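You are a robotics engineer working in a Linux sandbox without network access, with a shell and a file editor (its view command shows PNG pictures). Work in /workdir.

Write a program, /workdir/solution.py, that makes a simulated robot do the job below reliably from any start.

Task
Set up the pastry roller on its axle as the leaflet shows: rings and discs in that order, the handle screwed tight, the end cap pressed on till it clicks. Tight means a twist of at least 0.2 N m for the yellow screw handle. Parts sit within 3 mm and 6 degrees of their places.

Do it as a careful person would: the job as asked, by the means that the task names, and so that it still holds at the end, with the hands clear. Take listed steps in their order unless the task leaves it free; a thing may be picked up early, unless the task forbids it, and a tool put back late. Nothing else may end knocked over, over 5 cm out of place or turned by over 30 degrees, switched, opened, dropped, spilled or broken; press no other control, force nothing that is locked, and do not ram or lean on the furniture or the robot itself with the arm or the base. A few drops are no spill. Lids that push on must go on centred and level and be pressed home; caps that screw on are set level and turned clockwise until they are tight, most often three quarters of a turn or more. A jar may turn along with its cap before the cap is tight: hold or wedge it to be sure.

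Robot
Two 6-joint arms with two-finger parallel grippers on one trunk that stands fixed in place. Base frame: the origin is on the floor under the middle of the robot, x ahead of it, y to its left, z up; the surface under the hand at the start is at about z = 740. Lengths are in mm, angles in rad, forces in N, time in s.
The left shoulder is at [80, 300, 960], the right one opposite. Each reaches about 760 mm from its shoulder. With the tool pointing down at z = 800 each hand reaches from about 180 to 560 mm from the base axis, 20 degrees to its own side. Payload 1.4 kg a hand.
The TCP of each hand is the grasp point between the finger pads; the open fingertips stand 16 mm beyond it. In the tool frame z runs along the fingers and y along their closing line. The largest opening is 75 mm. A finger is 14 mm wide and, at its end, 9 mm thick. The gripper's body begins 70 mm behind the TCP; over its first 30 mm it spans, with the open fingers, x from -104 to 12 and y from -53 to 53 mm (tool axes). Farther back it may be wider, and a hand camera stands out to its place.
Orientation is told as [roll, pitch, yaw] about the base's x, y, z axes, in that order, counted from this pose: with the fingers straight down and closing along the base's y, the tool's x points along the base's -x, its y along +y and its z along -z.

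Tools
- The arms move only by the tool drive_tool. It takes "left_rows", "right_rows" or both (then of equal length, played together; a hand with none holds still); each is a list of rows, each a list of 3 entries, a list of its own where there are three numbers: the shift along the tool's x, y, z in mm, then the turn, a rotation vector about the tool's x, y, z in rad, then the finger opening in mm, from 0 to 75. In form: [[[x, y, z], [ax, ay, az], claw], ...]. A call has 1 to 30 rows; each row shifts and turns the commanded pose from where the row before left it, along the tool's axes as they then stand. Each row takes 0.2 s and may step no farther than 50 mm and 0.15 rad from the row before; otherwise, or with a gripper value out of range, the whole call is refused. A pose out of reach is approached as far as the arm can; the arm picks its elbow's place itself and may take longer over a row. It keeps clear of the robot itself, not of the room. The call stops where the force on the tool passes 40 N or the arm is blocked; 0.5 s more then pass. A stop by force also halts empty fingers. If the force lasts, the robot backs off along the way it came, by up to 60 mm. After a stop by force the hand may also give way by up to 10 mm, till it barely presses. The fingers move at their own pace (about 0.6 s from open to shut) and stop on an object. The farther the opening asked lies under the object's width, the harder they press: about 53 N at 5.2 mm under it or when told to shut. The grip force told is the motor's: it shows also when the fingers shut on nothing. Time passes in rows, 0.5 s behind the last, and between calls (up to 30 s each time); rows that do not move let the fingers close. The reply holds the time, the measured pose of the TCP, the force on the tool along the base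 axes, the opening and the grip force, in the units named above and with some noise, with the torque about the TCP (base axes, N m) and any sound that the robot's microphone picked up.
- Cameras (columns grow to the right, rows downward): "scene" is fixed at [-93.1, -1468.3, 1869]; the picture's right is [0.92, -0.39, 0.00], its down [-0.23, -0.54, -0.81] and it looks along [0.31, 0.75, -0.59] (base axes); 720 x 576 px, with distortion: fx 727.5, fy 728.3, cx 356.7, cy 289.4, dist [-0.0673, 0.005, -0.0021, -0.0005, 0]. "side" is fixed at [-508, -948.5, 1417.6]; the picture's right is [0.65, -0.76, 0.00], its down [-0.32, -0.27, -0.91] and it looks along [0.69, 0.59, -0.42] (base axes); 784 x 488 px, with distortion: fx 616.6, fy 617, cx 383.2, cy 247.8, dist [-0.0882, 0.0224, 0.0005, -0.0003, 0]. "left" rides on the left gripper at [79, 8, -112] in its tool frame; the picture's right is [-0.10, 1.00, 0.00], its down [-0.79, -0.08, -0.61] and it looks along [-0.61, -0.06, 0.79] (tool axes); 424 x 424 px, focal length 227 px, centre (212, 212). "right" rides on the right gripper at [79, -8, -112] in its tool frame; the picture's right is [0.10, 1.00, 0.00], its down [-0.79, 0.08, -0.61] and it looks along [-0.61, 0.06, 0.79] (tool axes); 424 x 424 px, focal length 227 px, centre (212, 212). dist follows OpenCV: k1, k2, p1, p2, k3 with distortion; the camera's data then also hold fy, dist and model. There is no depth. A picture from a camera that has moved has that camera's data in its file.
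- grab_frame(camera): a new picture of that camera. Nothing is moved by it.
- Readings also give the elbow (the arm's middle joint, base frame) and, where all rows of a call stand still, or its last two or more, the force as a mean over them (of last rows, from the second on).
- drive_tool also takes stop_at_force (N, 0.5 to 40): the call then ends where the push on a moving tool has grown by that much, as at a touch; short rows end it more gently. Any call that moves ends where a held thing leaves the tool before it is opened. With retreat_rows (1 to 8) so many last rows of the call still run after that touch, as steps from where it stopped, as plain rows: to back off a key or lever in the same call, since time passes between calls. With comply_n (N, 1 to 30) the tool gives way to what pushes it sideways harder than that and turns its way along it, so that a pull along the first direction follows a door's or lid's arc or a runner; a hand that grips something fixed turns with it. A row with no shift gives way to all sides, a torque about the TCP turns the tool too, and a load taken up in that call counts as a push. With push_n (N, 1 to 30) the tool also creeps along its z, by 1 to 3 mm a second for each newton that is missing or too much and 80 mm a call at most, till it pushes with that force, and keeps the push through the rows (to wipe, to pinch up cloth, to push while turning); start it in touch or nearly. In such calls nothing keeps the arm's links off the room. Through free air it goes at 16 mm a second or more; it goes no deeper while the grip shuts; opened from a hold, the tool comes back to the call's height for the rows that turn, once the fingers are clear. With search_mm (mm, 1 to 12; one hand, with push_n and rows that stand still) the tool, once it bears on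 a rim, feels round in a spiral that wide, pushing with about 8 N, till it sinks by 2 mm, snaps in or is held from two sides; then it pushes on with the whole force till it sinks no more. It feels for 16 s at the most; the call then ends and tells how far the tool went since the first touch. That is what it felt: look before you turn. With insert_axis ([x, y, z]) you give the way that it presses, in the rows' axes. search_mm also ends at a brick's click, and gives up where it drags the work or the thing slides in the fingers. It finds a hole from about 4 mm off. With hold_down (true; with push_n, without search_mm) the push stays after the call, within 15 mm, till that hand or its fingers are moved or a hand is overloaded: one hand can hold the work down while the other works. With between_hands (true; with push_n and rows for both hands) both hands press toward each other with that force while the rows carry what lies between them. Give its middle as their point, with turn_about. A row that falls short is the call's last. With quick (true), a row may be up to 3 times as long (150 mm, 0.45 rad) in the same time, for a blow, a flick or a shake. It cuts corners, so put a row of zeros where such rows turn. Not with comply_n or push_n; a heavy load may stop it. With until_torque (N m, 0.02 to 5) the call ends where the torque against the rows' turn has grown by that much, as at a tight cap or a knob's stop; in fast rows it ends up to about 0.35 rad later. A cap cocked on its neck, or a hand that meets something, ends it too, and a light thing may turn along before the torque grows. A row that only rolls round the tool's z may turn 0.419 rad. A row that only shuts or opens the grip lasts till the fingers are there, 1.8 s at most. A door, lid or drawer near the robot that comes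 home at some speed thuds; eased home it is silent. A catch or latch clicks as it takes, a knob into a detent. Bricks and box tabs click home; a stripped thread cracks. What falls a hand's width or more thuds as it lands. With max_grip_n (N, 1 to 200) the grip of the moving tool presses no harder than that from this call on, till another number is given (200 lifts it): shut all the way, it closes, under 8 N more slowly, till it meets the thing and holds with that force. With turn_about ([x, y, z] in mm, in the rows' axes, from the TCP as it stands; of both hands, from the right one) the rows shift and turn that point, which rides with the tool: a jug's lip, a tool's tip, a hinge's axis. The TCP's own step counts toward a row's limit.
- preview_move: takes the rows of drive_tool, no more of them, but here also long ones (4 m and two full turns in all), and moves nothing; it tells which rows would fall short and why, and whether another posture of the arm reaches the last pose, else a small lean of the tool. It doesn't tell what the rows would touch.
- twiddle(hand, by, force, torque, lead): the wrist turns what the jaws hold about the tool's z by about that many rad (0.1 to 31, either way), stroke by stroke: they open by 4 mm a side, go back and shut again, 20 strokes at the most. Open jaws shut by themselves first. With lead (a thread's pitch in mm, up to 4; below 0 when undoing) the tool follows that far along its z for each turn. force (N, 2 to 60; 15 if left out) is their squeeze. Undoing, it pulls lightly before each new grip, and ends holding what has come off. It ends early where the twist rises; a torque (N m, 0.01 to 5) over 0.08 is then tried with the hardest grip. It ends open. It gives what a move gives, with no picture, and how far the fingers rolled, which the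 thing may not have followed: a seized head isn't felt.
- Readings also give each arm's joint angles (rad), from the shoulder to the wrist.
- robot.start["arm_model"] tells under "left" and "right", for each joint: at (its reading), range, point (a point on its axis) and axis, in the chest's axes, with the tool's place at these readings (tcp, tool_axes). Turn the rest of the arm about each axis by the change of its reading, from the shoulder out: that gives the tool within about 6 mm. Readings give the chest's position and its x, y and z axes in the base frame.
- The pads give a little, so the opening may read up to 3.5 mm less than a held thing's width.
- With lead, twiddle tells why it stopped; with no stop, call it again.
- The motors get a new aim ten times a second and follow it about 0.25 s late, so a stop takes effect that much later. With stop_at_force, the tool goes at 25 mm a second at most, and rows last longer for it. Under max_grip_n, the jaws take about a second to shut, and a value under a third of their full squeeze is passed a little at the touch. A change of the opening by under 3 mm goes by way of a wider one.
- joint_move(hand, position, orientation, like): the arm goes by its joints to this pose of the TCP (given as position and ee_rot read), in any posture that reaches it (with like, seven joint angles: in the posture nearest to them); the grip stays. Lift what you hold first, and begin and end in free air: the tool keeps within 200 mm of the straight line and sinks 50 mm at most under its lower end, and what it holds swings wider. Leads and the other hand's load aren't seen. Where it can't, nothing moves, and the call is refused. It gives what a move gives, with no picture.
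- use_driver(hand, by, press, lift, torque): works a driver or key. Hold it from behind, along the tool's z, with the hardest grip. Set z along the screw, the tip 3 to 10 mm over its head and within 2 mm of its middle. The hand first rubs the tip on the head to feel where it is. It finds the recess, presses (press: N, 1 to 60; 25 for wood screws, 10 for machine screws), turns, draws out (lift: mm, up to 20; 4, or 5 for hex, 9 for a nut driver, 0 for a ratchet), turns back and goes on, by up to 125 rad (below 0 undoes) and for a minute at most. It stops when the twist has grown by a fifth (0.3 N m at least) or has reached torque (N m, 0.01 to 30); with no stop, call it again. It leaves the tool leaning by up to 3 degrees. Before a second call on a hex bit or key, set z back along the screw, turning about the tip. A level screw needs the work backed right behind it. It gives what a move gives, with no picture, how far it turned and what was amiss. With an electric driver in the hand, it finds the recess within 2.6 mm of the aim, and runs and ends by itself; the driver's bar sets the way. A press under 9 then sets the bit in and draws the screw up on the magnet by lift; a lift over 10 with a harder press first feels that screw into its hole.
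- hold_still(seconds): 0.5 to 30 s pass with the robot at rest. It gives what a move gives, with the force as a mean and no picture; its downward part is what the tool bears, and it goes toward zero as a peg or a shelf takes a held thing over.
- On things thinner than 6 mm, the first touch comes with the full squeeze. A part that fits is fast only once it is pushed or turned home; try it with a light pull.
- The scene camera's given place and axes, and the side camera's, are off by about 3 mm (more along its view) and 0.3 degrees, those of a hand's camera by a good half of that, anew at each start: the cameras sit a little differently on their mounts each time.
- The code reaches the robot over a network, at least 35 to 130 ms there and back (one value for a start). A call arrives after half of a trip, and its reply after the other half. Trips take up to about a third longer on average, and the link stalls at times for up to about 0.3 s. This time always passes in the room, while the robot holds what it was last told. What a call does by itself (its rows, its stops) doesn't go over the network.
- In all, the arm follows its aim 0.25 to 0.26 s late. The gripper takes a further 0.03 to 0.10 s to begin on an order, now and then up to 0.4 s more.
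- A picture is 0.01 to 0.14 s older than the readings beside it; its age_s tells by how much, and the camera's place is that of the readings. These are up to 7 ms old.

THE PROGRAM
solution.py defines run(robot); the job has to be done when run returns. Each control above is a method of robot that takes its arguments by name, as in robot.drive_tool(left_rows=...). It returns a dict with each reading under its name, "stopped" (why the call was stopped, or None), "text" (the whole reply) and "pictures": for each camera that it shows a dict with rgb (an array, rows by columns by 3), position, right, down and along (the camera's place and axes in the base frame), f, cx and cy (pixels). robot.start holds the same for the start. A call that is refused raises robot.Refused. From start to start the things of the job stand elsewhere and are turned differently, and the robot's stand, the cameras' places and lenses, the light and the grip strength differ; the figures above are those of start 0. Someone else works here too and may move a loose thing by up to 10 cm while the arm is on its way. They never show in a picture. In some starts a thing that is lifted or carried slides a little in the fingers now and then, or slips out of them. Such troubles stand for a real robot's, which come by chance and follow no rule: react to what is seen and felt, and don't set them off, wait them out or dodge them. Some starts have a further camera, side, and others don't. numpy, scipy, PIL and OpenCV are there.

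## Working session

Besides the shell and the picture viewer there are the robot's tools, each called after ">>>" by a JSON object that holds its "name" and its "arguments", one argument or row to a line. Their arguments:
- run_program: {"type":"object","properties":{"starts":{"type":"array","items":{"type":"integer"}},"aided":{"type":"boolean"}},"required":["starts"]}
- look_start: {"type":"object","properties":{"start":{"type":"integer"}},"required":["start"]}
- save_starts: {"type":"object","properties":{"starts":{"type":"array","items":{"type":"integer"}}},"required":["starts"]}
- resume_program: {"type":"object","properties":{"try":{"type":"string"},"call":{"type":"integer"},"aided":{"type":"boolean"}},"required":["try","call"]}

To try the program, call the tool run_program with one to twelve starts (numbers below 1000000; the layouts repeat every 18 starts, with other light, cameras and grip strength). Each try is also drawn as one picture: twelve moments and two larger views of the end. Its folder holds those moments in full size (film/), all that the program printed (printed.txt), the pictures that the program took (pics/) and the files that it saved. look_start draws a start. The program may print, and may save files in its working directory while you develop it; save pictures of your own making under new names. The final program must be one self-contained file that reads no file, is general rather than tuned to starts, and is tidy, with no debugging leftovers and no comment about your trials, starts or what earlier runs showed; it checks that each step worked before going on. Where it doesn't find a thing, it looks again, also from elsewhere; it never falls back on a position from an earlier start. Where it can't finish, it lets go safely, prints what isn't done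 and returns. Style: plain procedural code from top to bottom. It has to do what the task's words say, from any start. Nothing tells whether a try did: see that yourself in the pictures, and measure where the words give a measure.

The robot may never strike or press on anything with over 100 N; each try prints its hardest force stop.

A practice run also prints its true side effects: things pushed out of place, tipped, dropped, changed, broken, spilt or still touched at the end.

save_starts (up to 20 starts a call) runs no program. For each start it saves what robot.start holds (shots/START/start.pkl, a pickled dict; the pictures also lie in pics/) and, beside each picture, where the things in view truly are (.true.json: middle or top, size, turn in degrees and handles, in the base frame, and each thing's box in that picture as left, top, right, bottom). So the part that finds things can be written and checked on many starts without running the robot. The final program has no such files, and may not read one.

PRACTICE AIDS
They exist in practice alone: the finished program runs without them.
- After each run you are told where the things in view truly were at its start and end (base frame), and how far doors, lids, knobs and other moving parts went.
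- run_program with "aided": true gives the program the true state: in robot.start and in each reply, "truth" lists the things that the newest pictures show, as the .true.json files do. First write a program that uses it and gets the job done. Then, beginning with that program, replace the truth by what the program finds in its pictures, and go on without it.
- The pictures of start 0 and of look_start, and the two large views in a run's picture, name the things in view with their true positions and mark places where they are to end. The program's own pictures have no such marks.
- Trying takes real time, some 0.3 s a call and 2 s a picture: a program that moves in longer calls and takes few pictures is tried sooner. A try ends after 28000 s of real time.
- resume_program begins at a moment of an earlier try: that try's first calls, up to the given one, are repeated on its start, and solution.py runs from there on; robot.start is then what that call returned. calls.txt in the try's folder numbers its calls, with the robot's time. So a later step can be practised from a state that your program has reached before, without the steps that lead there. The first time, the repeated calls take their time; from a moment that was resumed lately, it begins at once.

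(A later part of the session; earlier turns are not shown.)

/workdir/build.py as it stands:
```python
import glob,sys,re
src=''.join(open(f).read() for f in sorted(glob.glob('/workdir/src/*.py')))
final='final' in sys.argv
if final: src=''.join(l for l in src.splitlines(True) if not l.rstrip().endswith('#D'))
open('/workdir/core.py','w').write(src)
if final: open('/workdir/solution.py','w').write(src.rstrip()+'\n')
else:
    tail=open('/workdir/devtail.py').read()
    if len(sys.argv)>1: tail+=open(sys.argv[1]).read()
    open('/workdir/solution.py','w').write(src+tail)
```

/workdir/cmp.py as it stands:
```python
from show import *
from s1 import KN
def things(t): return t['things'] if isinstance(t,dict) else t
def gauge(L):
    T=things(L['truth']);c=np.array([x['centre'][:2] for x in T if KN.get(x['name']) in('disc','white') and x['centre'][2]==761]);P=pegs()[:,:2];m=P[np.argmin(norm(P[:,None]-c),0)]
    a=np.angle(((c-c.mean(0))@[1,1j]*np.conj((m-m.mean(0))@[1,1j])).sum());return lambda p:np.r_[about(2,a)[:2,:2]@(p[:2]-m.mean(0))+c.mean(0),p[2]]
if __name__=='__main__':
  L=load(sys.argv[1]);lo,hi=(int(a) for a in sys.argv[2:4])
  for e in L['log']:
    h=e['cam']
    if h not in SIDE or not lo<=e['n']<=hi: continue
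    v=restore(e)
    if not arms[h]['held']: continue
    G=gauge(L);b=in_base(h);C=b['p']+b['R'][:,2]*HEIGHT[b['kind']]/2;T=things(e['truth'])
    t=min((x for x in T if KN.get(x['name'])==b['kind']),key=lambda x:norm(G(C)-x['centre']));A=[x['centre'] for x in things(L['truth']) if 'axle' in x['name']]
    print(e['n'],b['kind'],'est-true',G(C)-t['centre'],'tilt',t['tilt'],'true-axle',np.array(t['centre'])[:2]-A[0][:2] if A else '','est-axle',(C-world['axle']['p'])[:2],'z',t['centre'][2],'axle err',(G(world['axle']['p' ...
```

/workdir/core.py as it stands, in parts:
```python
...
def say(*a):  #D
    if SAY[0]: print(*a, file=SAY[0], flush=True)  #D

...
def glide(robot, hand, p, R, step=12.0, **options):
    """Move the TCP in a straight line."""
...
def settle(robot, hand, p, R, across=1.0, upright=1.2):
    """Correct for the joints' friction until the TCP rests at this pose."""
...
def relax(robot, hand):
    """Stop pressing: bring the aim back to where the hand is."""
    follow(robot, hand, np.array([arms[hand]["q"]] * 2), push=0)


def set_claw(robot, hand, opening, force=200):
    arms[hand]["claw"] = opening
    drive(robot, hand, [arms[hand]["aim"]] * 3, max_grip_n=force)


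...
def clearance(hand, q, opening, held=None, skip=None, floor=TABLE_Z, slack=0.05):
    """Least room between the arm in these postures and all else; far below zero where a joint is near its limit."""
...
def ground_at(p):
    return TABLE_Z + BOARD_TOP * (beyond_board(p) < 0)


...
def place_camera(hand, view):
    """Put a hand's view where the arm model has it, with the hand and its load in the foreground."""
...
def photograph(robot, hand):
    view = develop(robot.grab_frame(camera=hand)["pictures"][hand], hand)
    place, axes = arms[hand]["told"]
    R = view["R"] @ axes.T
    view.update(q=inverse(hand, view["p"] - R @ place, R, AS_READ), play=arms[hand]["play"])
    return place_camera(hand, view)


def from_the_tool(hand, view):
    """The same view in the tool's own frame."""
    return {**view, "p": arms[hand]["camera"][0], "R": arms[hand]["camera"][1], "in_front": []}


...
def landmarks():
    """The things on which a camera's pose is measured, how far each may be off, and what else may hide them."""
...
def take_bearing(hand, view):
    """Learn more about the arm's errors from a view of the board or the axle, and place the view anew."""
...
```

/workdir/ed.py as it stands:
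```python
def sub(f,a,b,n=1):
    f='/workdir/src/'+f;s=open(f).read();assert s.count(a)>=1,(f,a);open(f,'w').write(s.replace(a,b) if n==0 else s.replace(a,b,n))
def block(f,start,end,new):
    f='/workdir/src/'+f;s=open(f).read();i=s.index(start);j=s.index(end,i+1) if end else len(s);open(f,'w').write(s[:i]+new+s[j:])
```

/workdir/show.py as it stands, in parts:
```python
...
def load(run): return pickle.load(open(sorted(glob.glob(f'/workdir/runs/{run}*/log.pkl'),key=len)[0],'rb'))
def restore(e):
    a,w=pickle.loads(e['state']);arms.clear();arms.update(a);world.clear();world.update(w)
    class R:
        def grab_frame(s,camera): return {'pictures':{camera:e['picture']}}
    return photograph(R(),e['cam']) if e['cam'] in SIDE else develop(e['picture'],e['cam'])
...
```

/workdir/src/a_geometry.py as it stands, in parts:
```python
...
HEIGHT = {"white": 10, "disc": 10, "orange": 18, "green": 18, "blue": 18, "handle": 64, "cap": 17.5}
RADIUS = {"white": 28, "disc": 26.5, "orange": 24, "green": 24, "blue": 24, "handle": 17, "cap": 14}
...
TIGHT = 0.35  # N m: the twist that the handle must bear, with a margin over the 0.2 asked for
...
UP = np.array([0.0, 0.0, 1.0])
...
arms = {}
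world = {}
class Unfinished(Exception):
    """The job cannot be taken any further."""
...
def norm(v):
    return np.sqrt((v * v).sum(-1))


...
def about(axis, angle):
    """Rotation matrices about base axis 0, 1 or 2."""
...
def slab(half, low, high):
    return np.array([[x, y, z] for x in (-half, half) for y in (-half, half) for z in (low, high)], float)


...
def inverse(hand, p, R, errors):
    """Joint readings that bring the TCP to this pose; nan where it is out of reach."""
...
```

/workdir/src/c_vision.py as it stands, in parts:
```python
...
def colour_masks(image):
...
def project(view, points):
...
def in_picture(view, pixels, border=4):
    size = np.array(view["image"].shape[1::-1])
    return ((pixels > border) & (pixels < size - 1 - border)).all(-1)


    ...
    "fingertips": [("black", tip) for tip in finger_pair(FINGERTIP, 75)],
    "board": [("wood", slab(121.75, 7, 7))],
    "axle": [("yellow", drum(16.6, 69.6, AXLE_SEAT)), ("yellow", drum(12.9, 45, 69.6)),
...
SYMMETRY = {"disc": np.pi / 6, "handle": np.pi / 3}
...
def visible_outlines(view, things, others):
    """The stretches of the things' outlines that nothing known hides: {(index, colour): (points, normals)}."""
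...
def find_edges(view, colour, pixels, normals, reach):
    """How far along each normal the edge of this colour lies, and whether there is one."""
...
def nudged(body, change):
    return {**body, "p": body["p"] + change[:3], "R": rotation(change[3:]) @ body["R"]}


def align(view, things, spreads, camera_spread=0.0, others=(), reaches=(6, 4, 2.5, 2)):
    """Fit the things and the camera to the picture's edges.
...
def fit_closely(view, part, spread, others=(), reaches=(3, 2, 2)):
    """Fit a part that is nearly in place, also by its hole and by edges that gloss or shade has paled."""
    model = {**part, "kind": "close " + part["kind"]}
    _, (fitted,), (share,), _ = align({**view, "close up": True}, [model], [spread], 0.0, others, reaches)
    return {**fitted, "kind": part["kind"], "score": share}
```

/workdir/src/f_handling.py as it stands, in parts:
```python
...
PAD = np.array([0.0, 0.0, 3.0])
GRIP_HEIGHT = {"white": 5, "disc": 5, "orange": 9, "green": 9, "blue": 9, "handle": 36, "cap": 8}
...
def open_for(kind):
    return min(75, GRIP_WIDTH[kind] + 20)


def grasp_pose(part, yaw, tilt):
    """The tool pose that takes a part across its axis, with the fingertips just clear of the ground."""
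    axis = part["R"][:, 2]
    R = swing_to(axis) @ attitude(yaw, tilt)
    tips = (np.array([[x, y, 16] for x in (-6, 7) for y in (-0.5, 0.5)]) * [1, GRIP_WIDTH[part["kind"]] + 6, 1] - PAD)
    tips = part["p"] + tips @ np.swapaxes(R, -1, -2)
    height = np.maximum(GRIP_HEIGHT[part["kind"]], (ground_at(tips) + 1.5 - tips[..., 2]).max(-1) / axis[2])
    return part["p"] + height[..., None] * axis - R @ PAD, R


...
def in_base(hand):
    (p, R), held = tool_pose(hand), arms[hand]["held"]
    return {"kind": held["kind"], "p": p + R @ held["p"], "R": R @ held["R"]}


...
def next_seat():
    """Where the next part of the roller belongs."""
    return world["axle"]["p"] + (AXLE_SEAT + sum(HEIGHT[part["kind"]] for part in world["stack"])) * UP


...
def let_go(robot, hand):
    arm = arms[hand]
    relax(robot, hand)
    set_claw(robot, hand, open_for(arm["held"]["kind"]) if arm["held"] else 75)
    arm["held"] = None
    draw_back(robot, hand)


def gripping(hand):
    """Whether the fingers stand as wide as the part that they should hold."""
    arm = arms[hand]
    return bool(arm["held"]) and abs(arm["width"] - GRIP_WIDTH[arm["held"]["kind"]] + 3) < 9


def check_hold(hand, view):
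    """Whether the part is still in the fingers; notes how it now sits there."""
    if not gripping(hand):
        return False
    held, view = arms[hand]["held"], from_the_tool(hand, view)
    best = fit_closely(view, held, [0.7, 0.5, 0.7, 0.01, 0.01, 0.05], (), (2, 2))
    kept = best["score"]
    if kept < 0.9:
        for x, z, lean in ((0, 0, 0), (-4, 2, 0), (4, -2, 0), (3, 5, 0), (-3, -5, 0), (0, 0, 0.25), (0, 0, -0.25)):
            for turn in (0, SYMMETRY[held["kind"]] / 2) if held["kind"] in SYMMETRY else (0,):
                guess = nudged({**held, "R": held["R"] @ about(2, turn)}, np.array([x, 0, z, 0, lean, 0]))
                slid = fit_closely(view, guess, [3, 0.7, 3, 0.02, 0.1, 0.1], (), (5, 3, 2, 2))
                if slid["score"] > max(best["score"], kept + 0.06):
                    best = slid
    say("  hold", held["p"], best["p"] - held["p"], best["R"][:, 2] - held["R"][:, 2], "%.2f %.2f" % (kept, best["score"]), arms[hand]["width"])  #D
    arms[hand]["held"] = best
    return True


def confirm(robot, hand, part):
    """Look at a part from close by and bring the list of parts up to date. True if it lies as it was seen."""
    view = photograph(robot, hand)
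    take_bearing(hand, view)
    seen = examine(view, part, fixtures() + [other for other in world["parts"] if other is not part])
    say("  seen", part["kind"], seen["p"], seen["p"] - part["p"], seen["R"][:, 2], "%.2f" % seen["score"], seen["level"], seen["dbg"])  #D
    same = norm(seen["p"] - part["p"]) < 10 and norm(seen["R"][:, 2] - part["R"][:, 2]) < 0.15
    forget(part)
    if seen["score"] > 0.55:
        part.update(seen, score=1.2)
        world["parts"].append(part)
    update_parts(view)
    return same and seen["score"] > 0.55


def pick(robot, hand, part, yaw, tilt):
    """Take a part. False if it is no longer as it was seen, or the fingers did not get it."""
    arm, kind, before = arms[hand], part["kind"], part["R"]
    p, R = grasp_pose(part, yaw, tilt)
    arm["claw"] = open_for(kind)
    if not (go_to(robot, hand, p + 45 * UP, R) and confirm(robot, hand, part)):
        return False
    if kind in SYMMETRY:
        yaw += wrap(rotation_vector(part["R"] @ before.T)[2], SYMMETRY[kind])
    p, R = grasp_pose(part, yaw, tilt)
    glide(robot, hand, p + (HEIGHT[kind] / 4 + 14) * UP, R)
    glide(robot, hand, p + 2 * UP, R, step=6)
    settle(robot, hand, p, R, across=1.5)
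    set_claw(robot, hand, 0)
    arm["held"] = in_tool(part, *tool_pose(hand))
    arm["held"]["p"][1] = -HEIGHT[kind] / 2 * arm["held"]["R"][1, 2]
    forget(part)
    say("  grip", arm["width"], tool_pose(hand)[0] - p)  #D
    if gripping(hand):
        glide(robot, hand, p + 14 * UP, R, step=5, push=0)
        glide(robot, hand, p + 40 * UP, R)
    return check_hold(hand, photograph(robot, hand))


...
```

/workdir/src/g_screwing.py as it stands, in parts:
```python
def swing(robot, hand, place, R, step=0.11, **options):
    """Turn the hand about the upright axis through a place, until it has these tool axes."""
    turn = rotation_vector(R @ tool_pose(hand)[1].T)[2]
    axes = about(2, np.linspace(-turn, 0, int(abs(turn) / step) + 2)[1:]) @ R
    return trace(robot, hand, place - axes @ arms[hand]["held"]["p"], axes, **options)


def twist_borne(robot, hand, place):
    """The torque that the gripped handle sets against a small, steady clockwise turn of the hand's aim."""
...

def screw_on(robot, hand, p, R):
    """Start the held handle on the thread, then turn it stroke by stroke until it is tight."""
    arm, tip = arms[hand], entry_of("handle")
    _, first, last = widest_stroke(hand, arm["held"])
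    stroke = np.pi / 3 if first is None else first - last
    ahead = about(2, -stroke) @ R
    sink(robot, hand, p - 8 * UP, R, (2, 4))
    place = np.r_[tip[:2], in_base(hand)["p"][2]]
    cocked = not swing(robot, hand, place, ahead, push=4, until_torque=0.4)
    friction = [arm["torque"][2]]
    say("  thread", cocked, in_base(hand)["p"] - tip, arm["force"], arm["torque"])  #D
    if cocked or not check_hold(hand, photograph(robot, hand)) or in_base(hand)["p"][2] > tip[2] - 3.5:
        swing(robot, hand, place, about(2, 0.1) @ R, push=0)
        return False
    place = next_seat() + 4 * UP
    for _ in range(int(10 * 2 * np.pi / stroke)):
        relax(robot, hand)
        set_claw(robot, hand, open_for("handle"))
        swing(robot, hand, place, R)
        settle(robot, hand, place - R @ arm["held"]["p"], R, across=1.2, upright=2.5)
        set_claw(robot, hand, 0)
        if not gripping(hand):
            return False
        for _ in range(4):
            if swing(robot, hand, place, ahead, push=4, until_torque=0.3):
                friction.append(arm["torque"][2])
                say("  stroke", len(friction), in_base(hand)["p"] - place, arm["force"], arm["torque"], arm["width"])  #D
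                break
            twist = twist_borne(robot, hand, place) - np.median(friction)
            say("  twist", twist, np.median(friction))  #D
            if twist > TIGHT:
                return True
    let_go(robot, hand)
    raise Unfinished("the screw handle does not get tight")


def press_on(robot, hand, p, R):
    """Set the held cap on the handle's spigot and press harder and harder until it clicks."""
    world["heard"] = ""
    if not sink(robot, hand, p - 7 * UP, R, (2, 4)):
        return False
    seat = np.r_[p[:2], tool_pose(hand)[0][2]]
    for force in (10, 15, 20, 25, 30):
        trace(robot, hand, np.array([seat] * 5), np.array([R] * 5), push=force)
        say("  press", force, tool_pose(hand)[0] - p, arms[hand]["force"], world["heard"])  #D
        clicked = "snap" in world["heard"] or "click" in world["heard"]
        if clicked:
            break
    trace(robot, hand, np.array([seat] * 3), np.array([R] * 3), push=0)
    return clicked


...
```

View /workdir/v/a.png

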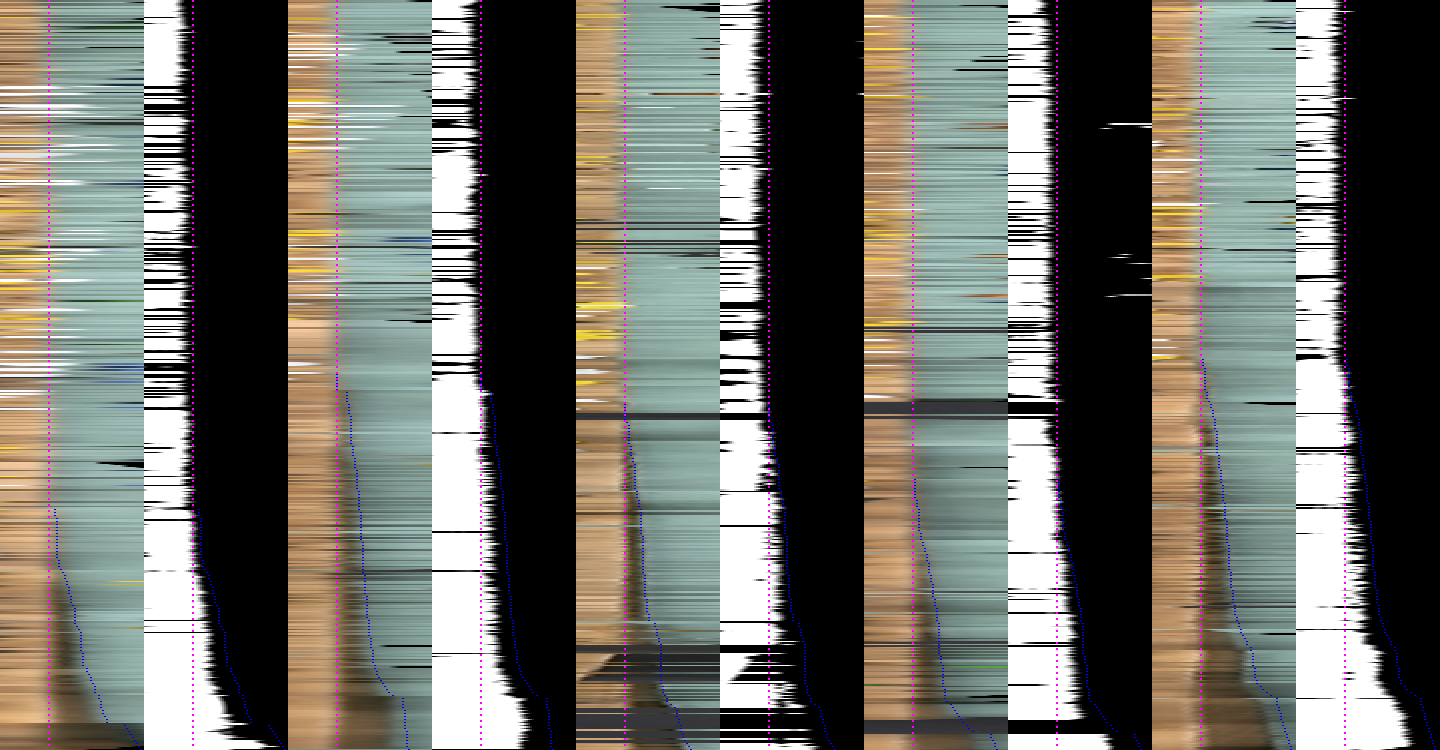

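```bash
cd /workdir; python3 - <<'E'
from ed import *
f='c_vision.py'
block(f,'''    window = profile[rows''','def nudged','''    window = profile[rows[:, None], k[best, None] + np.arange(-5, 6)]
    found = contrast[rows, best] > 0.6
    if colour == "wood":  # the board's side is dark, so only the table's green is told from it
        found &= colour_masks(window[:, -2:].mean(1) + 1)["table"] > 0
        window = window @ [[-0.8], [1], [0]]
    inside, outside = window[:, :2].mean(1), window[:, -2:].mean(1)
    jump = inside - outside
    share = np.einsum("nsc,nc->ns", window - outside[:, None], jump) / (norm(jump)[:, None] ** 2 + 1)
    offsets = steps[k[best]] - 2.75 + 0.5 * np.clip(share, 0, 1).sum(1)
    return offsets, found & (norm(jump) > 12) & in_picture(view, pixels + offsets[:, None] * normals)


''')
E
python3 build.py; cat > t34.py <<'E'
from cmp import *
for run in ('015_start22','015_start20','015_start27','015_start19','015_start25'):
    L=load(run);rows=[]
    E=[e for e in L['log'] if e['cam']=='right'][:12]
    last=[e for e in L['log'] if e['cam']=='right'][13]
    for e in E:
        v=restore(e);pl=v['play'];a,w=pickle.loads(last['state']);arms.update(a);world.update(w);place_camera('right',v)
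        things_,spreads,others=landmarks()
        seen,f,sh,_=align(v,things_[1:],spreads[1:],[3]*3+[.01]*3,others,(3,2,2))
        if (sh[1:]>.7).sum()<3: continue
        B=world['board'];vo=visible_outlines(seen,[{**B,'shape':[('wood',slab(122,0,8))]}],things_[1:]+others)
        for P,n in vo.values():
            px=project(seen,P);off,ok=find_edges(seen,'wood',px,n,4)
            loc=(P-B['p'])@B['R'];out=np.where(abs(loc[:,:2])>121.9,np.sign(loc[:,:2]),0)@B['R'][:,:2].T
            dz=((project(seen,P+UP)-px)*n).sum(1);dr=((project(seen,P+out)-px)*n).sum(1);low=loc[:,2]<4
            rows.append(np.c_[dr*low,dz*low,dr*~low,dz*~low,np.ones(len(P)),off][ok])
    A=np.vstack(rows);w=np.ones(len(A))
    for _ in range(8):
        x=np.linalg.solve(A[:,:5].T@(A[:,:5]*w[:,None])+np.diag([0,0,0,0,300]),A[:,:5].T@(A[:,5]*w));r=A[:,5]-A[:,:5]@x;w=1/(1+(r/.5)**2)
    print(run,len(A),(A[:,0]!=0).sum(),'low r,z / top r,z / px',x,'mad',np.median(abs(r)))
E
python3 t34.py
```

```text
015_start22 1227 474 low r,z / top r,z / px [ 0.   2.2 -0.1 -1.1 -0. ] mad 0.17557886060392358
015_start20 1789 1002 low r,z / top r,z / px [-0.5  1.4 -0.2 -0.7  0. ] mad 0.2151545920940965
015_start27 1221 455 low r,z / top r,z / px [-0.3 -0.3 -0.2 -1.1 -0. ] mad 0.18319418453484793
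015_start19 1632 632 low r,z / top r,z / px [-0.1  1.2 -0.2 -0.8 -0. ] mad 0.20409406500543054
015_start25 1931 1038 low r,z / top r,z / px [-0.3  1.3 -0.3 -1.  -0. ] mad 0.2459618452661516
```

```bash
cd /workdir; python3 - <<'E'
from ed import *
sub('c_vision.py','slab(121.75, 7, 7)','slab(121.75, 1.2, 7)')
E
python3 build.py; (python3 t32.py 015_start22 015_start20 015_start27 010_start1 > v/o1.txt 2>&1 &) ; python3 t32.py 015_start19 015_start25 015_start26 010_start15; sleep 20; cat v/o1.txt
```

```text
015_start19 right 12 rms 0.69 axle err [-0.3 -0.1] before None parts 10 11 39s
015_start19 left 12 rms 0.85 axle err [-0.4  1.6] before [0.2 0.4] parts 9 9 42s
015_start25 right 12 rms 0.76 axle err [-0.3 -0.1] before None parts 10 11 37s
015_start25 left 12 rms 0.82 axle err [0.1 1.1] before [1.1 0.7] parts 7 7 40s
015_start26 right 12 rms 1.21 axle err [ 0.2 -0.1] before None parts 11 11 37s
015_start26 left 12 rms 1.20 axle err [15.  13.5] before [-3.7 13. ] parts 10 11 51s
010_start15 right 12 rms 0.60 axle err [ 0.2 -0.2] before None parts 11 11 37s
010_start15 left 12 rms 0.80 axle err [-0.3 -0.5] before [1.  0.7] parts 9 9 37s
015_start22 right 12 rms 1.00 axle err [ 0.1 -0.6] before None parts 11 11 47s
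015_start22 left 12 rms 0.76 axle err [0.5 1.6] before [0.6 0.6] parts 7 7 45s
015_start20 right 12 rms 0.70 axle err [0.6 0.1] before None parts 11 11 40s
015_start20 left 12 rms 1.12 axle err [-1.1  1.3] before [1.2 0.8] parts 5 5 39s
015_start27 right 12 rms 0.89 axle err [-0.8  0.5] before None parts 10 11 48s
010_start1 right 12 rms 0.66 axle err [-0.5 -0.3] before None parts 10 11 42s
010_start1 left 12 rms 1.00 axle err [-0.7  0.5] before [-0.1 -0.1] parts 9 9 38s
```

```bash
cd /workdir; python3 - <<'E'
from ed import *
f='f_handling.py'
block(f,'def check_hold(','def confirm(','''def check_hold(hand, view):
    """Whether the part is still in the fingers; notes how it now sits there."""
    if not gripping(hand):
        return False
    held, view = arms[hand]["held"], from_the_tool(hand, view)
    best = fit_closely(view, held, [0.7, 0.5, 0.7, 0.01, 0.01, 0.05], (), (2, 2))
    kept = best["score"]
    shifts = [(0, 0, 0), (-4, 2, 0), (4, -2, 0), (3, 5, 0), (-3, -5, 0), (0, 0, 0.25), (0, 0, -0.25)]
    for enough, shifts in ((0.9, shifts), (0.8, 2 * np.array(shifts[1:] + [(4, 2, 0), (-4, -2, 0)]))):
        for x, z, lean in shifts if best["score"] < enough else []:
            for turn in (0, SYMMETRY[held["kind"]] / 2) if held["kind"] in SYMMETRY else (0,):
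                guess = nudged({**held, "R": held["R"] @ about(2, turn)}, np.array([x, 0, z, 0, lean, 0]))
                slid = fit_closely(view, guess, [3, 0.7, 3, 0.02, 0.1, 0.1], (), (5, 3, 2, 2))
                if slid["score"] > max(best["score"], kept + 0.06):
                    best = slid
    say("  hold", held["p"], best["p"] - held["p"], best["R"][:, 2] - held["R"][:, 2], "%.2f %.2f" % (kept, best["score"]), arms[hand]["width"])  #D
    arms[hand]["held"] = best
    return True


''')
sub(f,'''    height = np.maximum(GRIP_HEIGHT[part["kind"]], (ground_at(tips) + 1.5 - tips[..., 2]).max(-1) / axis[2])
''','''    lowest = part["p"][2] - RADIUS[part["kind"]] * norm(axis[:2])
    ground = np.maximum(ground_at(tips), -np.inf if part.get("level", True) else lowest - 1)
    height = np.maximum(GRIP_HEIGHT[part["kind"]], (ground + 1.5 - tips[..., 2]).max(-1) / axis[2])
''')
sub(f,'''    p, R = grasp_pose(part, yaw, tilt)
    glide(robot, hand, p + (HEIGHT''','''    p, R = grasp_pose(part, yaw, tilt)
    if clearance(hand, inverse(hand, p, R, arm["errors"])[None], arm["claw"], None, part, slack=0.02) < -2:
        say("  no room")  #D
        return False
    glide(robot, hand, p + (HEIGHT''')
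f='g_screwing.py'
block(f,'''    place = next_seat() + 4 * UP''','def press_on','''    place = next_seat() + 4 * UP
    arm["held"]["p"] = PAD - GRIP_HEIGHT["handle"] * arm["held"]["R"][:, 2]
    for _ in range(int(10 * 2 * np.pi / stroke)):
        if not regrip(robot, hand, place, R):
            break
        for _ in range(4):
            if swing(robot, hand, place, ahead, push=4, until_torque=0.3):
                friction.append(arm["torque"][2])
                say("  stroke", len(friction), in_base(hand)["p"] - place, arm["force"], arm["torque"], arm["width"])  #D
                break
            twist = twist_borne(robot, hand, place) - np.median(friction)
            say("  twist", twist, np.median(friction))  #D
            if twist > TIGHT:
                return True
    let_go(robot, hand)
    raise Unfinished("the screw handle does not get tight")


''')
sub(f,'def screw_on(','''def regrip(robot, hand, place, R):
    """Let go of the handle on the thread, turn back to these tool axes and take hold again. True if it is held."""
    for attempt in range(3):
        relax(robot, hand)
        set_claw(robot, hand, open_for("handle"))
        swing(robot, hand, place, R)
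        if attempt:
            take_bearing(hand, photograph(robot, hand))
        settle(robot, hand, place - R @ arms[hand]["held"]["p"], R, across=1.2, upright=2.5)
        set_claw(robot, hand, 0)
        if gripping(hand):
            return True
    return False


def screw_on(''')
E
python3 build.py; cat t31.py; cat t12.py
```

```text
from show import *
import time
L=load('015_start25')
for n,k in ((-1,'green'),(None,'orange')):
  e=L['log'][-1] if n else [e for e in L['log'] if e['n']==77][0];restore(e)
  if not n: a,w=L['state'];arms['left']=a['left']
  g=[p for p in world['parts'] if p['kind']==k][0];p0=g['p'].copy()
  for d in ([0,0,0],[4,0,0],[-4,0,0],[0,4,0],[0,-4,0]):
    g['p']=p0+d;t=time.time();w=plan_drag(g);print(k,g['p'],w and (w[0],w[1][:,2],w[1][2,1],w[2],world['dbg']),'%.1fs'%(time.time()-t))
from core import *
from s1 import tr,KN
import pickle,time,sys,json
AX={5:(509,-102),7:(545,-137),12:(474,4),14:(474,-66),15:(438,-31),16:(388,-482),17:(438,-31)}
def setup(i):
    s=pickle.load(open(f'shots/{i}/start.pkl','rb'));T=tr(i);world.clear();world.update(parts=[],stack=[]);world['bare']=np.ones(TABLE_GRID.shape[:2],bool);world['from clutter']=np.full(TABLE_GRID.shape[:2],999.)
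    for h in SIDE: meet_arm(s,h);y=.8*SIDE[h];arms[h]['q']=inverse(h,np.array([60,300*SIDE[h],1070])+220*heading(np.float64(y)),attitude(y,.35),AS_READ)
    arms['right']['sightings']=[1]*9
    world['board']=new_thing('board',[*T[3]['centre'][:2],740],np.radians(T[3]['yaw']))
    A=[x['centre'][:2] for f in('scene','side','right') for x in (json.load(open(f'shots/{i}/pics/000_{f}.true.json'))['things'] if f in s['pictures'] else []) if 'axle' in x['name']]
    a=A[0] if A else AX[i];world['axle']=new_thing('axle',[*a,740]);hd=heading(np.float64(0 if i in(0,4,6,9,10,16) else np.pi/4));world['leaflet']=(world['axle']['p']+298*hd,hd)
    for x in T[:11]:
        k=KN[x['name']];world['parts'].append({**new_thing(k,np.array(x['centre'])-UP*HEIGHT[k]/2,np.radians(x['yaw'])),'level':True})
if __name__=='__main__':
  for i in map(int,sys.argv[1:]) if sys.argv[1:] else range(18):
    setup(i);t=time.time();o=[]
    for k in ORDER+['handle','cap']:
        C=[(plan(p),p) for p in world['parts'] if p['kind']==k];C.sort(key=lambda c:(c[0] is None,c[0] is not None and c[0][3] is not None));pl,p=C[0]
        if pl is None:
            d=plan_drag(p);print(k,d and (d[0],d[1][:,2],d[1][2,1],d[2]))
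        o.append(k[0].upper()+'!!%s'%p['p'][:2] if pl is None else k[0]+pl[0][0].upper()+'%d'%round(np.degrees(pl[2]))+('' if pl[3] is None else '*'))
        world['parts']=[x for x in world['parts'] if x is not p];world['stack'].append(new_thing(k,next_seat()))
    print(i,*o,'%.0fs'%(time.time()-t),flush=True)
```

```bash
cd /workdir; (python3 t12.py 0 1 2 3 4 5 6 7 8 > v/o1.txt 2>&1 &); python3 t12.py 9 10 11 12 13 14 15 16 17; sleep 15; cat v/o1.txt
```

```text
9 wR30 dR10 oR30 dR30 gR40 dR30 bR30 dR10 wR30 hR30 cR30 2s
10 wR30 dR30 oR30 dR30 gR30 dR30 bR30 dR25 wR35 hR30 cR30 2s
11 wR30 dR30 oR45 dR30 gR45 dR35 bR30 dR30 wR40 hR35 cR45 3s
12 wR30 dR50 oR40 dR30 gL30 dR40 bL30 dR30 wL30 hL45 cL30 2s
13 wR30 dR30 oR30 dR30 gR30 dR30 bR30 dR30 wR30 hR50 cL50 2s
14 wR30 dR50 oR35 dR30 gR20 dR30 bL35 dR30 wR30 hR35 cR45 2s
15 wR30 dR30 oL30 dR40 gR40 dR30 bL30 dL-10* wR45 hR45 cR30 4s
16 wR30 dR30 oR10 dR30 gR10 dR30 bR30 dR30 wR30 hR30 cR30 1s
17 wR30 dR30 oL30 dR35 gL-20* dR30 bR40 dR-10* wR35 hR35 cL30 7s
0 wR30 dR30 oR30 dR30 gR30 dR30 bR40 dR30 wR25 hR30 cR30 2s
1 wR30 dR50 oL35 dR30 gR30 dR30 bL35 dR30 wR35 hR45 cL40 3s
orange ('right', array([ 0.5,  0.7, -0.5]), np.float64(-0.4811363811132395), array([-23.2, -71.3,   0. ]))
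2 wR30 dR30 O!![716. -43.] dR30 gR30 dR30 bR45 dR30 wR30 hL50 cR45 4s
3 wR30 dR30 oR20 dR30 gL45 dR35 bR30 dR30 wR35 hR50 cR30 2s
4 wR30 dR30 oR30 dR30 gR45 dR30 bL30 dR25 wR45 hR30 cR30 2s
green ('left', array([ 0.5, -0.7, -0.6]), np.float64(0.35125994046856124), array([-50.,   0.,   0.]))
5 wR30 dR30 oR30 dR30 G!![672. -44.] dR30 bR30 dR30 wR25 hR45 cL50 5s
6 wR30 dR30 oR30 dR30 gR30 dR30 bR20 dR30 wR30 hR30 cR35 2s
orange ('left', array([ 0.7, -0.5, -0.5]), np.float64(0.48113638111323953), array([-50.,   0.,   0.]))
green ('left', array([ 0.3, -0.6, -0.8]), np.float64(7.152253092420526e-17), array([ 9.3, 28.5,  0. ]))
7 wR30 dR30 O!![710. -29.] dR30 G!![581. -67.] dR30 bR30 dR30 wR35 hL30* cR30 9s
8 wR30 dR30 oL35 dR30 gR35 dR40 bR30 dR30 wR45 hR45 cL40 2s
```

```bash
cd /workdir; python3 build.py; python3 -m pyflakes core.py 2>/dev/null | head
```

```text
(no output)
```

>>> {"name": "run_program", "arguments": {
  "starts": [38,41,43,37,44,35],
  "aided": true
}}

```text
start 38: the program ran to its end; ended at 1060 s after 623 calls; force stops 0; side effects: none; picture: runs/020_start38/film.png
truly, at the start (base frame, mm): white guide ring middle [455.0, -4.0, 761.0], turned -40.0 degrees; yellow fluted disc middle [268.0, 42.0, 761.0], turned -40.0 degrees; orange ribbed ring middle [716.0, -43.0, 749.0], turned -180.0 degrees; yellow fluted disc middle [389.0, 52.0, 761.0], turned -40.0 degrees; green dotted ring middle [631.0, -115.0, 749.0], turned -90.0 degrees; yellow fluted disc middle [510.0, 61.0, 761.0], turned -40.0 degrees; blue grooved ring middle [520.0, 187.0, 749.0], turned -17.0 degrees; yellow fluted disc middle [333.0, -14.0, 761.0], turned -40.0 degrees; white guide ring middle [380.0, 173.0, 761.0], turned -40.0 degrees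; yellow screw handle middle [417.0, 292.0, 772.0], turned 58.0 degrees; black end cap middle [513.0, -174.0, 749.0], turned -75.0 degrees; roller axle middle [509.0, -102.0, 844.0], turned -45.0 degrees; wooden peg board middle [389.0, 52.0, 751.0], turned -40.0 degrees; yellow pineapple cookie middle [164.0, 249.0, 757.0], turned -45.0 degrees; brown cocoa cookie middle [211.0, 296.0, 757.0], turned -45.0 degrees; brown cocoa cookie middle [117.0, 202.0, 757.0], turned -45.0 degrees
truly, at the end (base frame, mm): white guide ring middle [509.0, -102.0, 923.0], turned -29.0 degrees; yellow fluted disc middle [509.0, -102.0, 885.0], turned -118.0 degrees; orange ribbed ring middle [509.0, -102.0, 843.0], turned 151.0 degrees; yellow fluted disc middle [509.0, -102.0, 829.0], turned -55.0 degrees; green dotted ring middle [509.0, -102.0, 871.0], turned -90.0 degrees; yellow fluted disc middle [509.0, -102.0, 913.0], turned -29.0 degrees; blue grooved ring middle [509.0, -102.0, 899.0], turned -44.0 degrees; yellow fluted disc middle [509.0, -102.0, 857.0], turned -54.0 degrees; white guide ring middle [509.0, -103.0, 819.0], turned -30.0 degrees; yellow screw handle middle [509.0, -102.0, 960.0], turned -71.0 degrees; black end cap middle [509.0, -102.0, 993.0], turned -82.0 degrees; brown cocoa cookie middle [257.0, 436.0, 757.0], turned -45.0 degrees; yellow pineapple cookie middle [211.0, 389.0, 757.0], turned -45.0 degrees; yellow pineapple cookie middle [304.0, 389.0, 757.0], turned -45.0 degrees; white sugar cookie middle [164.0, 342.0, 757.0], turned -45.0 degrees; leaflet middle [275.0, 696.0, 873.0], turned -45.0 degrees
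The roller is set up.

start 41: the program ran to its end; ended at 530 s after 282 calls; force stops 0; side effects: none; picture: runs/020_start41/film.png
truly, at the start (base frame, mm): white guide ring middle [427.0, 0.0, 761.0], turned -45.0 degrees; yellow fluted disc middle [244.0, 61.0, 761.0], turned -45.0 degrees; orange ribbed ring middle [449.0, -141.0, 749.0], turned -163.0 degrees; yellow fluted disc middle [366.0, 61.0, 761.0], turned -45.0 degrees; green dotted ring middle [672.0, -44.0, 749.0], turned 24.0 degrees; yellow fluted disc middle [487.0, 61.0, 761.0], turned -45.0 degrees; blue grooved ring middle [564.0, 22.0, 749.0], turned 110.0 degrees; yellow fluted disc middle [305.0, 0.0, 761.0], turned -45.0 degrees; white guide ring middle [365.0, 183.0, 761.0], turned -45.0 degrees; yellow screw handle middle [599.0, -91.0, 772.0], turned -43.0 degrees; black end cap middle [547.0, 220.0, 749.0], turned -137.0 degrees; wooden peg board middle [366.0, 61.0, 751.0], turned -45.0 degrees; yellow pineapple cookie middle [164.0, 249.0, 757.0], turned -45.0 degrees; brown cocoa cookie middle [211.0, 296.0, 757.0], turned -45.0 degrees; brown cocoa cookie middle [117.0, 202.0, 757.0], turned -45.0 degrees; long cookie tray middle [187.0, 319.0, 744.0], turned -45.0 degrees
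truly, at the end (base frame, mm): white guide ring middle [509.0, -102.0, 922.0], turned -47.0 degrees; yellow fluted disc middle [509.0, -102.0, 857.0], turned -135.0 degrees; orange ribbed ring middle [509.0, -102.0, 843.0], turned -179.0 degrees; yellow fluted disc middle [509.0, -101.0, 912.0], turned -27.0 degrees; green dotted ring middle [509.0, -102.0, 870.0], turned 24.0 degrees; yellow fluted disc middle [509.0, -102.0, 884.0], turned -64.0 degrees; blue grooved ring middle [509.0, -101.0, 898.0], turned 96.0 degrees; yellow fluted disc middle [509.0, -102.0, 829.0], turned -89.0 degrees; white guide ring middle [509.0, -101.0, 819.0], turned -110.0 degrees; yellow screw handle middle [599.0, -91.0, 772.0], turned -43.0 degrees; black end cap middle [547.0, 220.0, 749.0], turned -137.0 degrees; brown cocoa cookie middle [257.0, 436.0, 757.0], turned -45.0 degrees; yellow pineapple cookie middle [211.0, 389.0, 757.0], turned -45.0 degrees; yellow pineapple cookie middle [304.0, 389.0, 757.0], turned -45.0 degrees; white sugar cookie middle [164.0, 342.0, 757.0], turned -45.0 degrees; brown cocoa cookie middle [211.0, 296.0, 757.0], turned -45.0 degrees
Not finished: the screw handle lies out of reach. Still to go on: screw handle, end cap.

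start 43: the program ran to its end; ended at 453 s after 216 calls; force stops 0; side effects: none; picture: runs/020_start43/film.png
truly, at the start (base frame, mm): white guide ring middle [479.0, -29.0, 761.0], turned -48.0 degrees; yellow fluted disc middle [300.0, 41.0, 761.0], turned -48.0 degrees; orange ribbed ring middle [710.0, -29.0, 749.0], turned 80.0 degrees; yellow fluted disc middle [421.0, 35.0, 761.0], turned -48.0 degrees; green dotted ring middle [581.0, -67.0, 749.0], turned 28.0 degrees; yellow fluted disc middle [542.0, 28.0, 761.0], turned -48.0 degrees; blue grooved ring middle [286.0, 166.0, 749.0], turned -138.0 degrees; yellow fluted disc middle [357.0, -23.0, 761.0], turned -48.0 degrees; white guide ring middle [427.0, 156.0, 761.0], turned -48.0 degrees; yellow screw handle middle [564.0, 201.0, 772.0], turned -72.0 degrees; black end cap middle [523.0, -252.0, 749.0], turned -42.0 degrees; yellow pineapple cookie middle [199.0, 214.0, 757.0], turned -45.0 degrees; brown cocoa cookie middle [246.0, 260.0, 757.0], turned -45.0 degrees; brown cocoa cookie middle [153.0, 167.0, 757.0], turned -45.0 degrees; wooden peg board middle [421.0, 35.0, 751.0], turned -48.0 degrees; long cookie tray middle [223.0, 284.0, 744.0], turned -45.0 degrees
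truly, at the end (base frame, mm): white guide ring middle [544.0, -137.0, 819.0], turned -32.0 degrees; yellow fluted disc middle [545.0, -137.0, 857.0], turned -117.0 degrees; orange ribbed ring middle [544.0, -137.0, 843.0], turned 70.0 degrees; yellow fluted disc middle [421.0, 34.0, 761.0], turned -48.0 degrees; green dotted ring middle [415.0, -89.0, 765.0], turned -33.0 degrees; yellow fluted disc middle [542.0, 28.0, 761.0], turned -48.0 degrees; blue grooved ring middle [286.0, 166.0, 749.0], turned -138.0 degrees; yellow fluted disc middle [544.0, -137.0, 829.0], turned -87.0 degrees; white guide ring middle [427.0, 155.0, 761.0], turned -48.0 degrees; yellow screw handle middle [564.0, 201.0, 772.0], turned -72.0 degrees; black end cap middle [523.0, -252.0, 749.0], turned -42.0 degrees; leaflet middle [310.0, 661.0, 873.0], turned -45.0 degrees; brown cocoa cookie middle [293.0, 400.0, 757.0], turned -45.0 degrees; yellow pineapple cookie middle [246.0, 354.0, 757.0], turned -45.0 degrees; red divider strip middle [113.0, 570.0, 760.0], turned -45.0 degrees; red divider strip middle [89.0, 546.0, 760.0], turned -45.0 degrees
Not finished: the green ring lies out of reach. Still to go on: green ring, fluted disc, blue ring, fluted disc, white guide ring, screw handle, end cap.

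start 37: the program ran to its end; ended at 1034 s after 613 calls; force stops 0; side effects: none; picture: runs/020_start37/film.png
truly, at the start (base frame, mm): white guide ring middle [414.0, 55.0, 761.0], turned -41.0 degrees; yellow fluted disc middle [228.0, 104.0, 761.0], turned -41.0 degrees; orange ribbed ring middle [443.0, 287.0, 749.0], turned 53.0 degrees; yellow fluted disc middle [349.0, 111.0, 761.0], turned -41.0 degrees; green dotted ring middle [336.0, -60.0, 754.0], turned -30.0 degrees; yellow fluted disc middle [471.0, 119.0, 761.0], turned -41.0 degrees; blue grooved ring middle [528.0, 233.0, 749.0], turned -140.0 degrees; yellow fluted disc middle [292.0, 47.0, 761.0], turned -41.0 degrees; white guide ring middle [341.0, 233.0, 761.0], turned -41.0 degrees; yellow screw handle middle [588.0, 70.0, 772.0], turned -118.0 degrees; black end cap middle [660.0, 45.0, 749.0], turned 178.0 degrees; wooden peg board middle [349.0, 111.0, 751.0], turned -41.0 degrees; roller axle middle [474.0, -66.0, 844.0], turned -45.0 degrees; brown cocoa cookie middle [175.0, 331.0, 757.0], turned -45.0 degrees; yellow pineapple cookie middle [129.0, 284.0, 757.0], turned -45.0 degrees; long cookie tray middle [152.0, 354.0, 744.0], turned -45.0 degrees
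truly, at the end (base frame, mm): white guide ring middle [474.0, -67.0, 923.0], turned -76.0 degrees; yellow fluted disc middle [473.0, -67.0, 829.0], turned -123.0 degrees; orange ribbed ring middle [473.0, -67.0, 843.0], turned 11.0 degrees; yellow fluted disc middle [474.0, -67.0, 913.0], turned -61.0 degrees; green dotted ring middle [474.0, -67.0, 871.0], turned -20.0 degrees; yellow fluted disc middle [473.0, -67.0, 885.0], turned -88.0 degrees; blue grooved ring middle [474.0, -67.0, 899.0], turned 155.0 degrees; yellow fluted disc middle [474.0, -67.0, 857.0], turned 3.0 degrees; white guide ring middle [473.0, -67.0, 819.0], turned -105.0 degrees; yellow screw handle middle [474.0, -66.0, 960.0], turned -151.0 degrees; black end cap middle [474.0, -66.0, 992.0], turned 160.0 degrees; brown cocoa cookie middle [222.0, 471.0, 757.0], turned -45.0 degrees; yellow pineapple cookie middle [175.0, 424.0, 757.0], turned -45.0 degrees; yellow pineapple cookie middle [269.0, 424.0, 757.0], turned -45.0 degrees; white sugar cookie middle [129.0, 378.0, 757.0], turned -45.0 degrees; brown cocoa cookie middle [175.0, 331.0, 757.0], turned -45.0 degrees
The roller is set up.

start 44: the program ran to its end; ended at 792 s after 428 calls; force stops 0; side effects: none; picture: runs/020_start44/film.png
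truly, at the start (base frame, mm): white guide ring middle [450.0, 92.0, 761.0], turned -45.0 degrees; yellow fluted disc middle [267.0, 153.0, 761.0], turned -45.0 degrees; orange ribbed ring middle [622.0, 185.0, 749.0], turned -73.0 degrees; yellow fluted disc middle [389.0, 153.0, 761.0], turned -45.0 degrees; green dotted ring middle [411.0, -30.0, 753.0], turned -168.0 degrees; yellow fluted disc middle [511.0, 153.0, 761.0], turned -45.0 degrees; blue grooved ring middle [305.0, 8.0, 749.0], turned -108.0 degrees; yellow fluted disc middle [328.0, 92.0, 761.0], turned -45.0 degrees; white guide ring middle [389.0, 274.0, 761.0], turned -45.0 degrees; yellow screw handle middle [603.0, -45.0, 772.0], turned 76.0 degrees; black end cap middle [509.0, 308.0, 749.0], turned 41.0 degrees; wooden peg board middle [389.0, 153.0, 751.0], turned -45.0 degrees; roller axle middle [509.0, -31.0, 844.0], turned -45.0 degrees; yellow pineapple cookie middle [164.0, 320.0, 757.0], turned -45.0 degrees; brown cocoa cookie middle [117.0, 273.0, 757.0], turned -45.0 degrees; brown cocoa cookie middle [211.0, 366.0, 757.0], turned -45.0 degrees
truly, at the end (base frame, mm): white guide ring middle [509.0, -31.0, 819.0], turned -88.0 degrees; yellow fluted disc middle [456.0, 95.0, 759.0], turned 14.0 degrees; orange ribbed ring middle [509.0, -31.0, 843.0], turned -106.0 degrees; yellow fluted disc middle [509.0, -30.0, 884.0], turned -51.0 degrees; green dotted ring middle [509.0, -30.0, 870.0], turned -179.0 degrees; yellow fluted disc middle [509.0, -30.0, 829.0], turned -42.0 degrees; blue grooved ring middle [509.0, -31.0, 898.0], turned -18.0 degrees; yellow fluted disc middle [509.0, -30.0, 857.0], turned 9.0 degrees; white guide ring middle [478.0, 95.0, 762.0], turned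 -21.0 degrees; yellow screw handle middle [603.0, -45.0, 772.0], turned 76.0 degrees; black end cap middle [509.0, 308.0, 749.0], turned 41.0 degrees; yellow pineapple cookie middle [211.0, 460.0, 757.0], turned -45.0 degrees; white sugar cookie middle [164.0, 413.0, 757.0], turned -45.0 degrees; brown cocoa cookie middle [257.0, 506.0, 757.0], turned -45.0 degrees; brown cocoa cookie middle [211.0, 366.0, 757.0], turned -45.0 degrees; yellow pineapple cookie middle [304.0, 460.0, 757.0], turned -45.0 degrees
Not finished: the white guide ring is not to be found. Still to go on: white guide ring, screw handle, end cap.

start 35: the program ran to its end; ended at 989 s after 606 calls; force stops 0; side effects: none; picture: runs/020_start35/film.png
truly, at the start (base frame, mm): white guide ring middle [386.0, 85.0, 761.0], turned -44.0 degrees; yellow fluted disc middle [202.0, 142.0, 761.0], turned -44.0 degrees; orange ribbed ring middle [381.0, 349.0, 749.0], turned -57.0 degrees; yellow fluted disc middle [324.0, 144.0, 761.0], turned -44.0 degrees; green dotted ring middle [217.0, 309.0, 749.0], turned 146.0 degrees; yellow fluted disc middle [445.0, 147.0, 761.0], turned -44.0 degrees; blue grooved ring middle [538.0, 111.0, 749.0], turned -91.0 degrees; yellow fluted disc middle [264.0, 82.0, 761.0], turned -44.0 degrees; white guide ring middle [321.0, 266.0, 761.0], turned -44.0 degrees; yellow screw handle middle [573.0, -65.0, 772.0], turned 124.0 degrees; black end cap middle [409.0, 285.0, 749.0], turned 23.0 degrees; yellow pineapple cookie middle [233.0, 460.0, 757.0], turned -45.0 degrees; roller axle middle [438.0, -31.0, 844.0], turned -45.0 degrees; brown cocoa cookie middle [140.0, 366.0, 757.0], turned -45.0 degrees; brown cocoa cookie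 middle [187.0, 506.0, 757.0], turned -45.0 degrees; yellow pineapple cookie middle [140.0, 460.0, 757.0], turned -45.0 degrees
truly, at the end (base frame, mm): white guide ring middle [438.0, -31.0, 923.0], turned -60.0 degrees; yellow fluted disc middle [438.0, -31.0, 913.0], turned -93.0 degrees; orange ribbed ring middle [438.0, -31.0, 843.0], turned -82.0 degrees; yellow fluted disc middle [439.0, -31.0, 857.0], turned -60.0 degrees; green dotted ring middle [438.0, -31.0, 871.0], turned 99.0 degrees; yellow fluted disc middle [438.0, -31.0, 885.0], turned -91.0 degrees; blue grooved ring middle [438.0, -31.0, 899.0], turned -115.0 degrees; yellow fluted disc middle [438.0, -31.0, 829.0], turned -75.0 degrees; white guide ring middle [438.0, -31.0, 819.0], turned -62.0 degrees; yellow screw handle middle [438.0, -31.0, 960.0], turned 84.0 degrees; black end cap middle [438.0, -31.0, 992.0], turned -15.0 degrees; yellow pineapple cookie middle [233.0, 460.0, 757.0], turned -45.0 degrees; brown cocoa cookie middle [187.0, 506.0, 757.0], turned -45.0 degrees; yellow pineapple cookie middle [140.0, 460.0, 757.0], turned -45.0 degrees; brown cocoa cookie middle [140.0, 366.0, 757.0], turned -45.0 degrees; white sugar cookie middle [93.0, 413.0, 757.0], turned -45.0 degrees
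The roller is set up.
```

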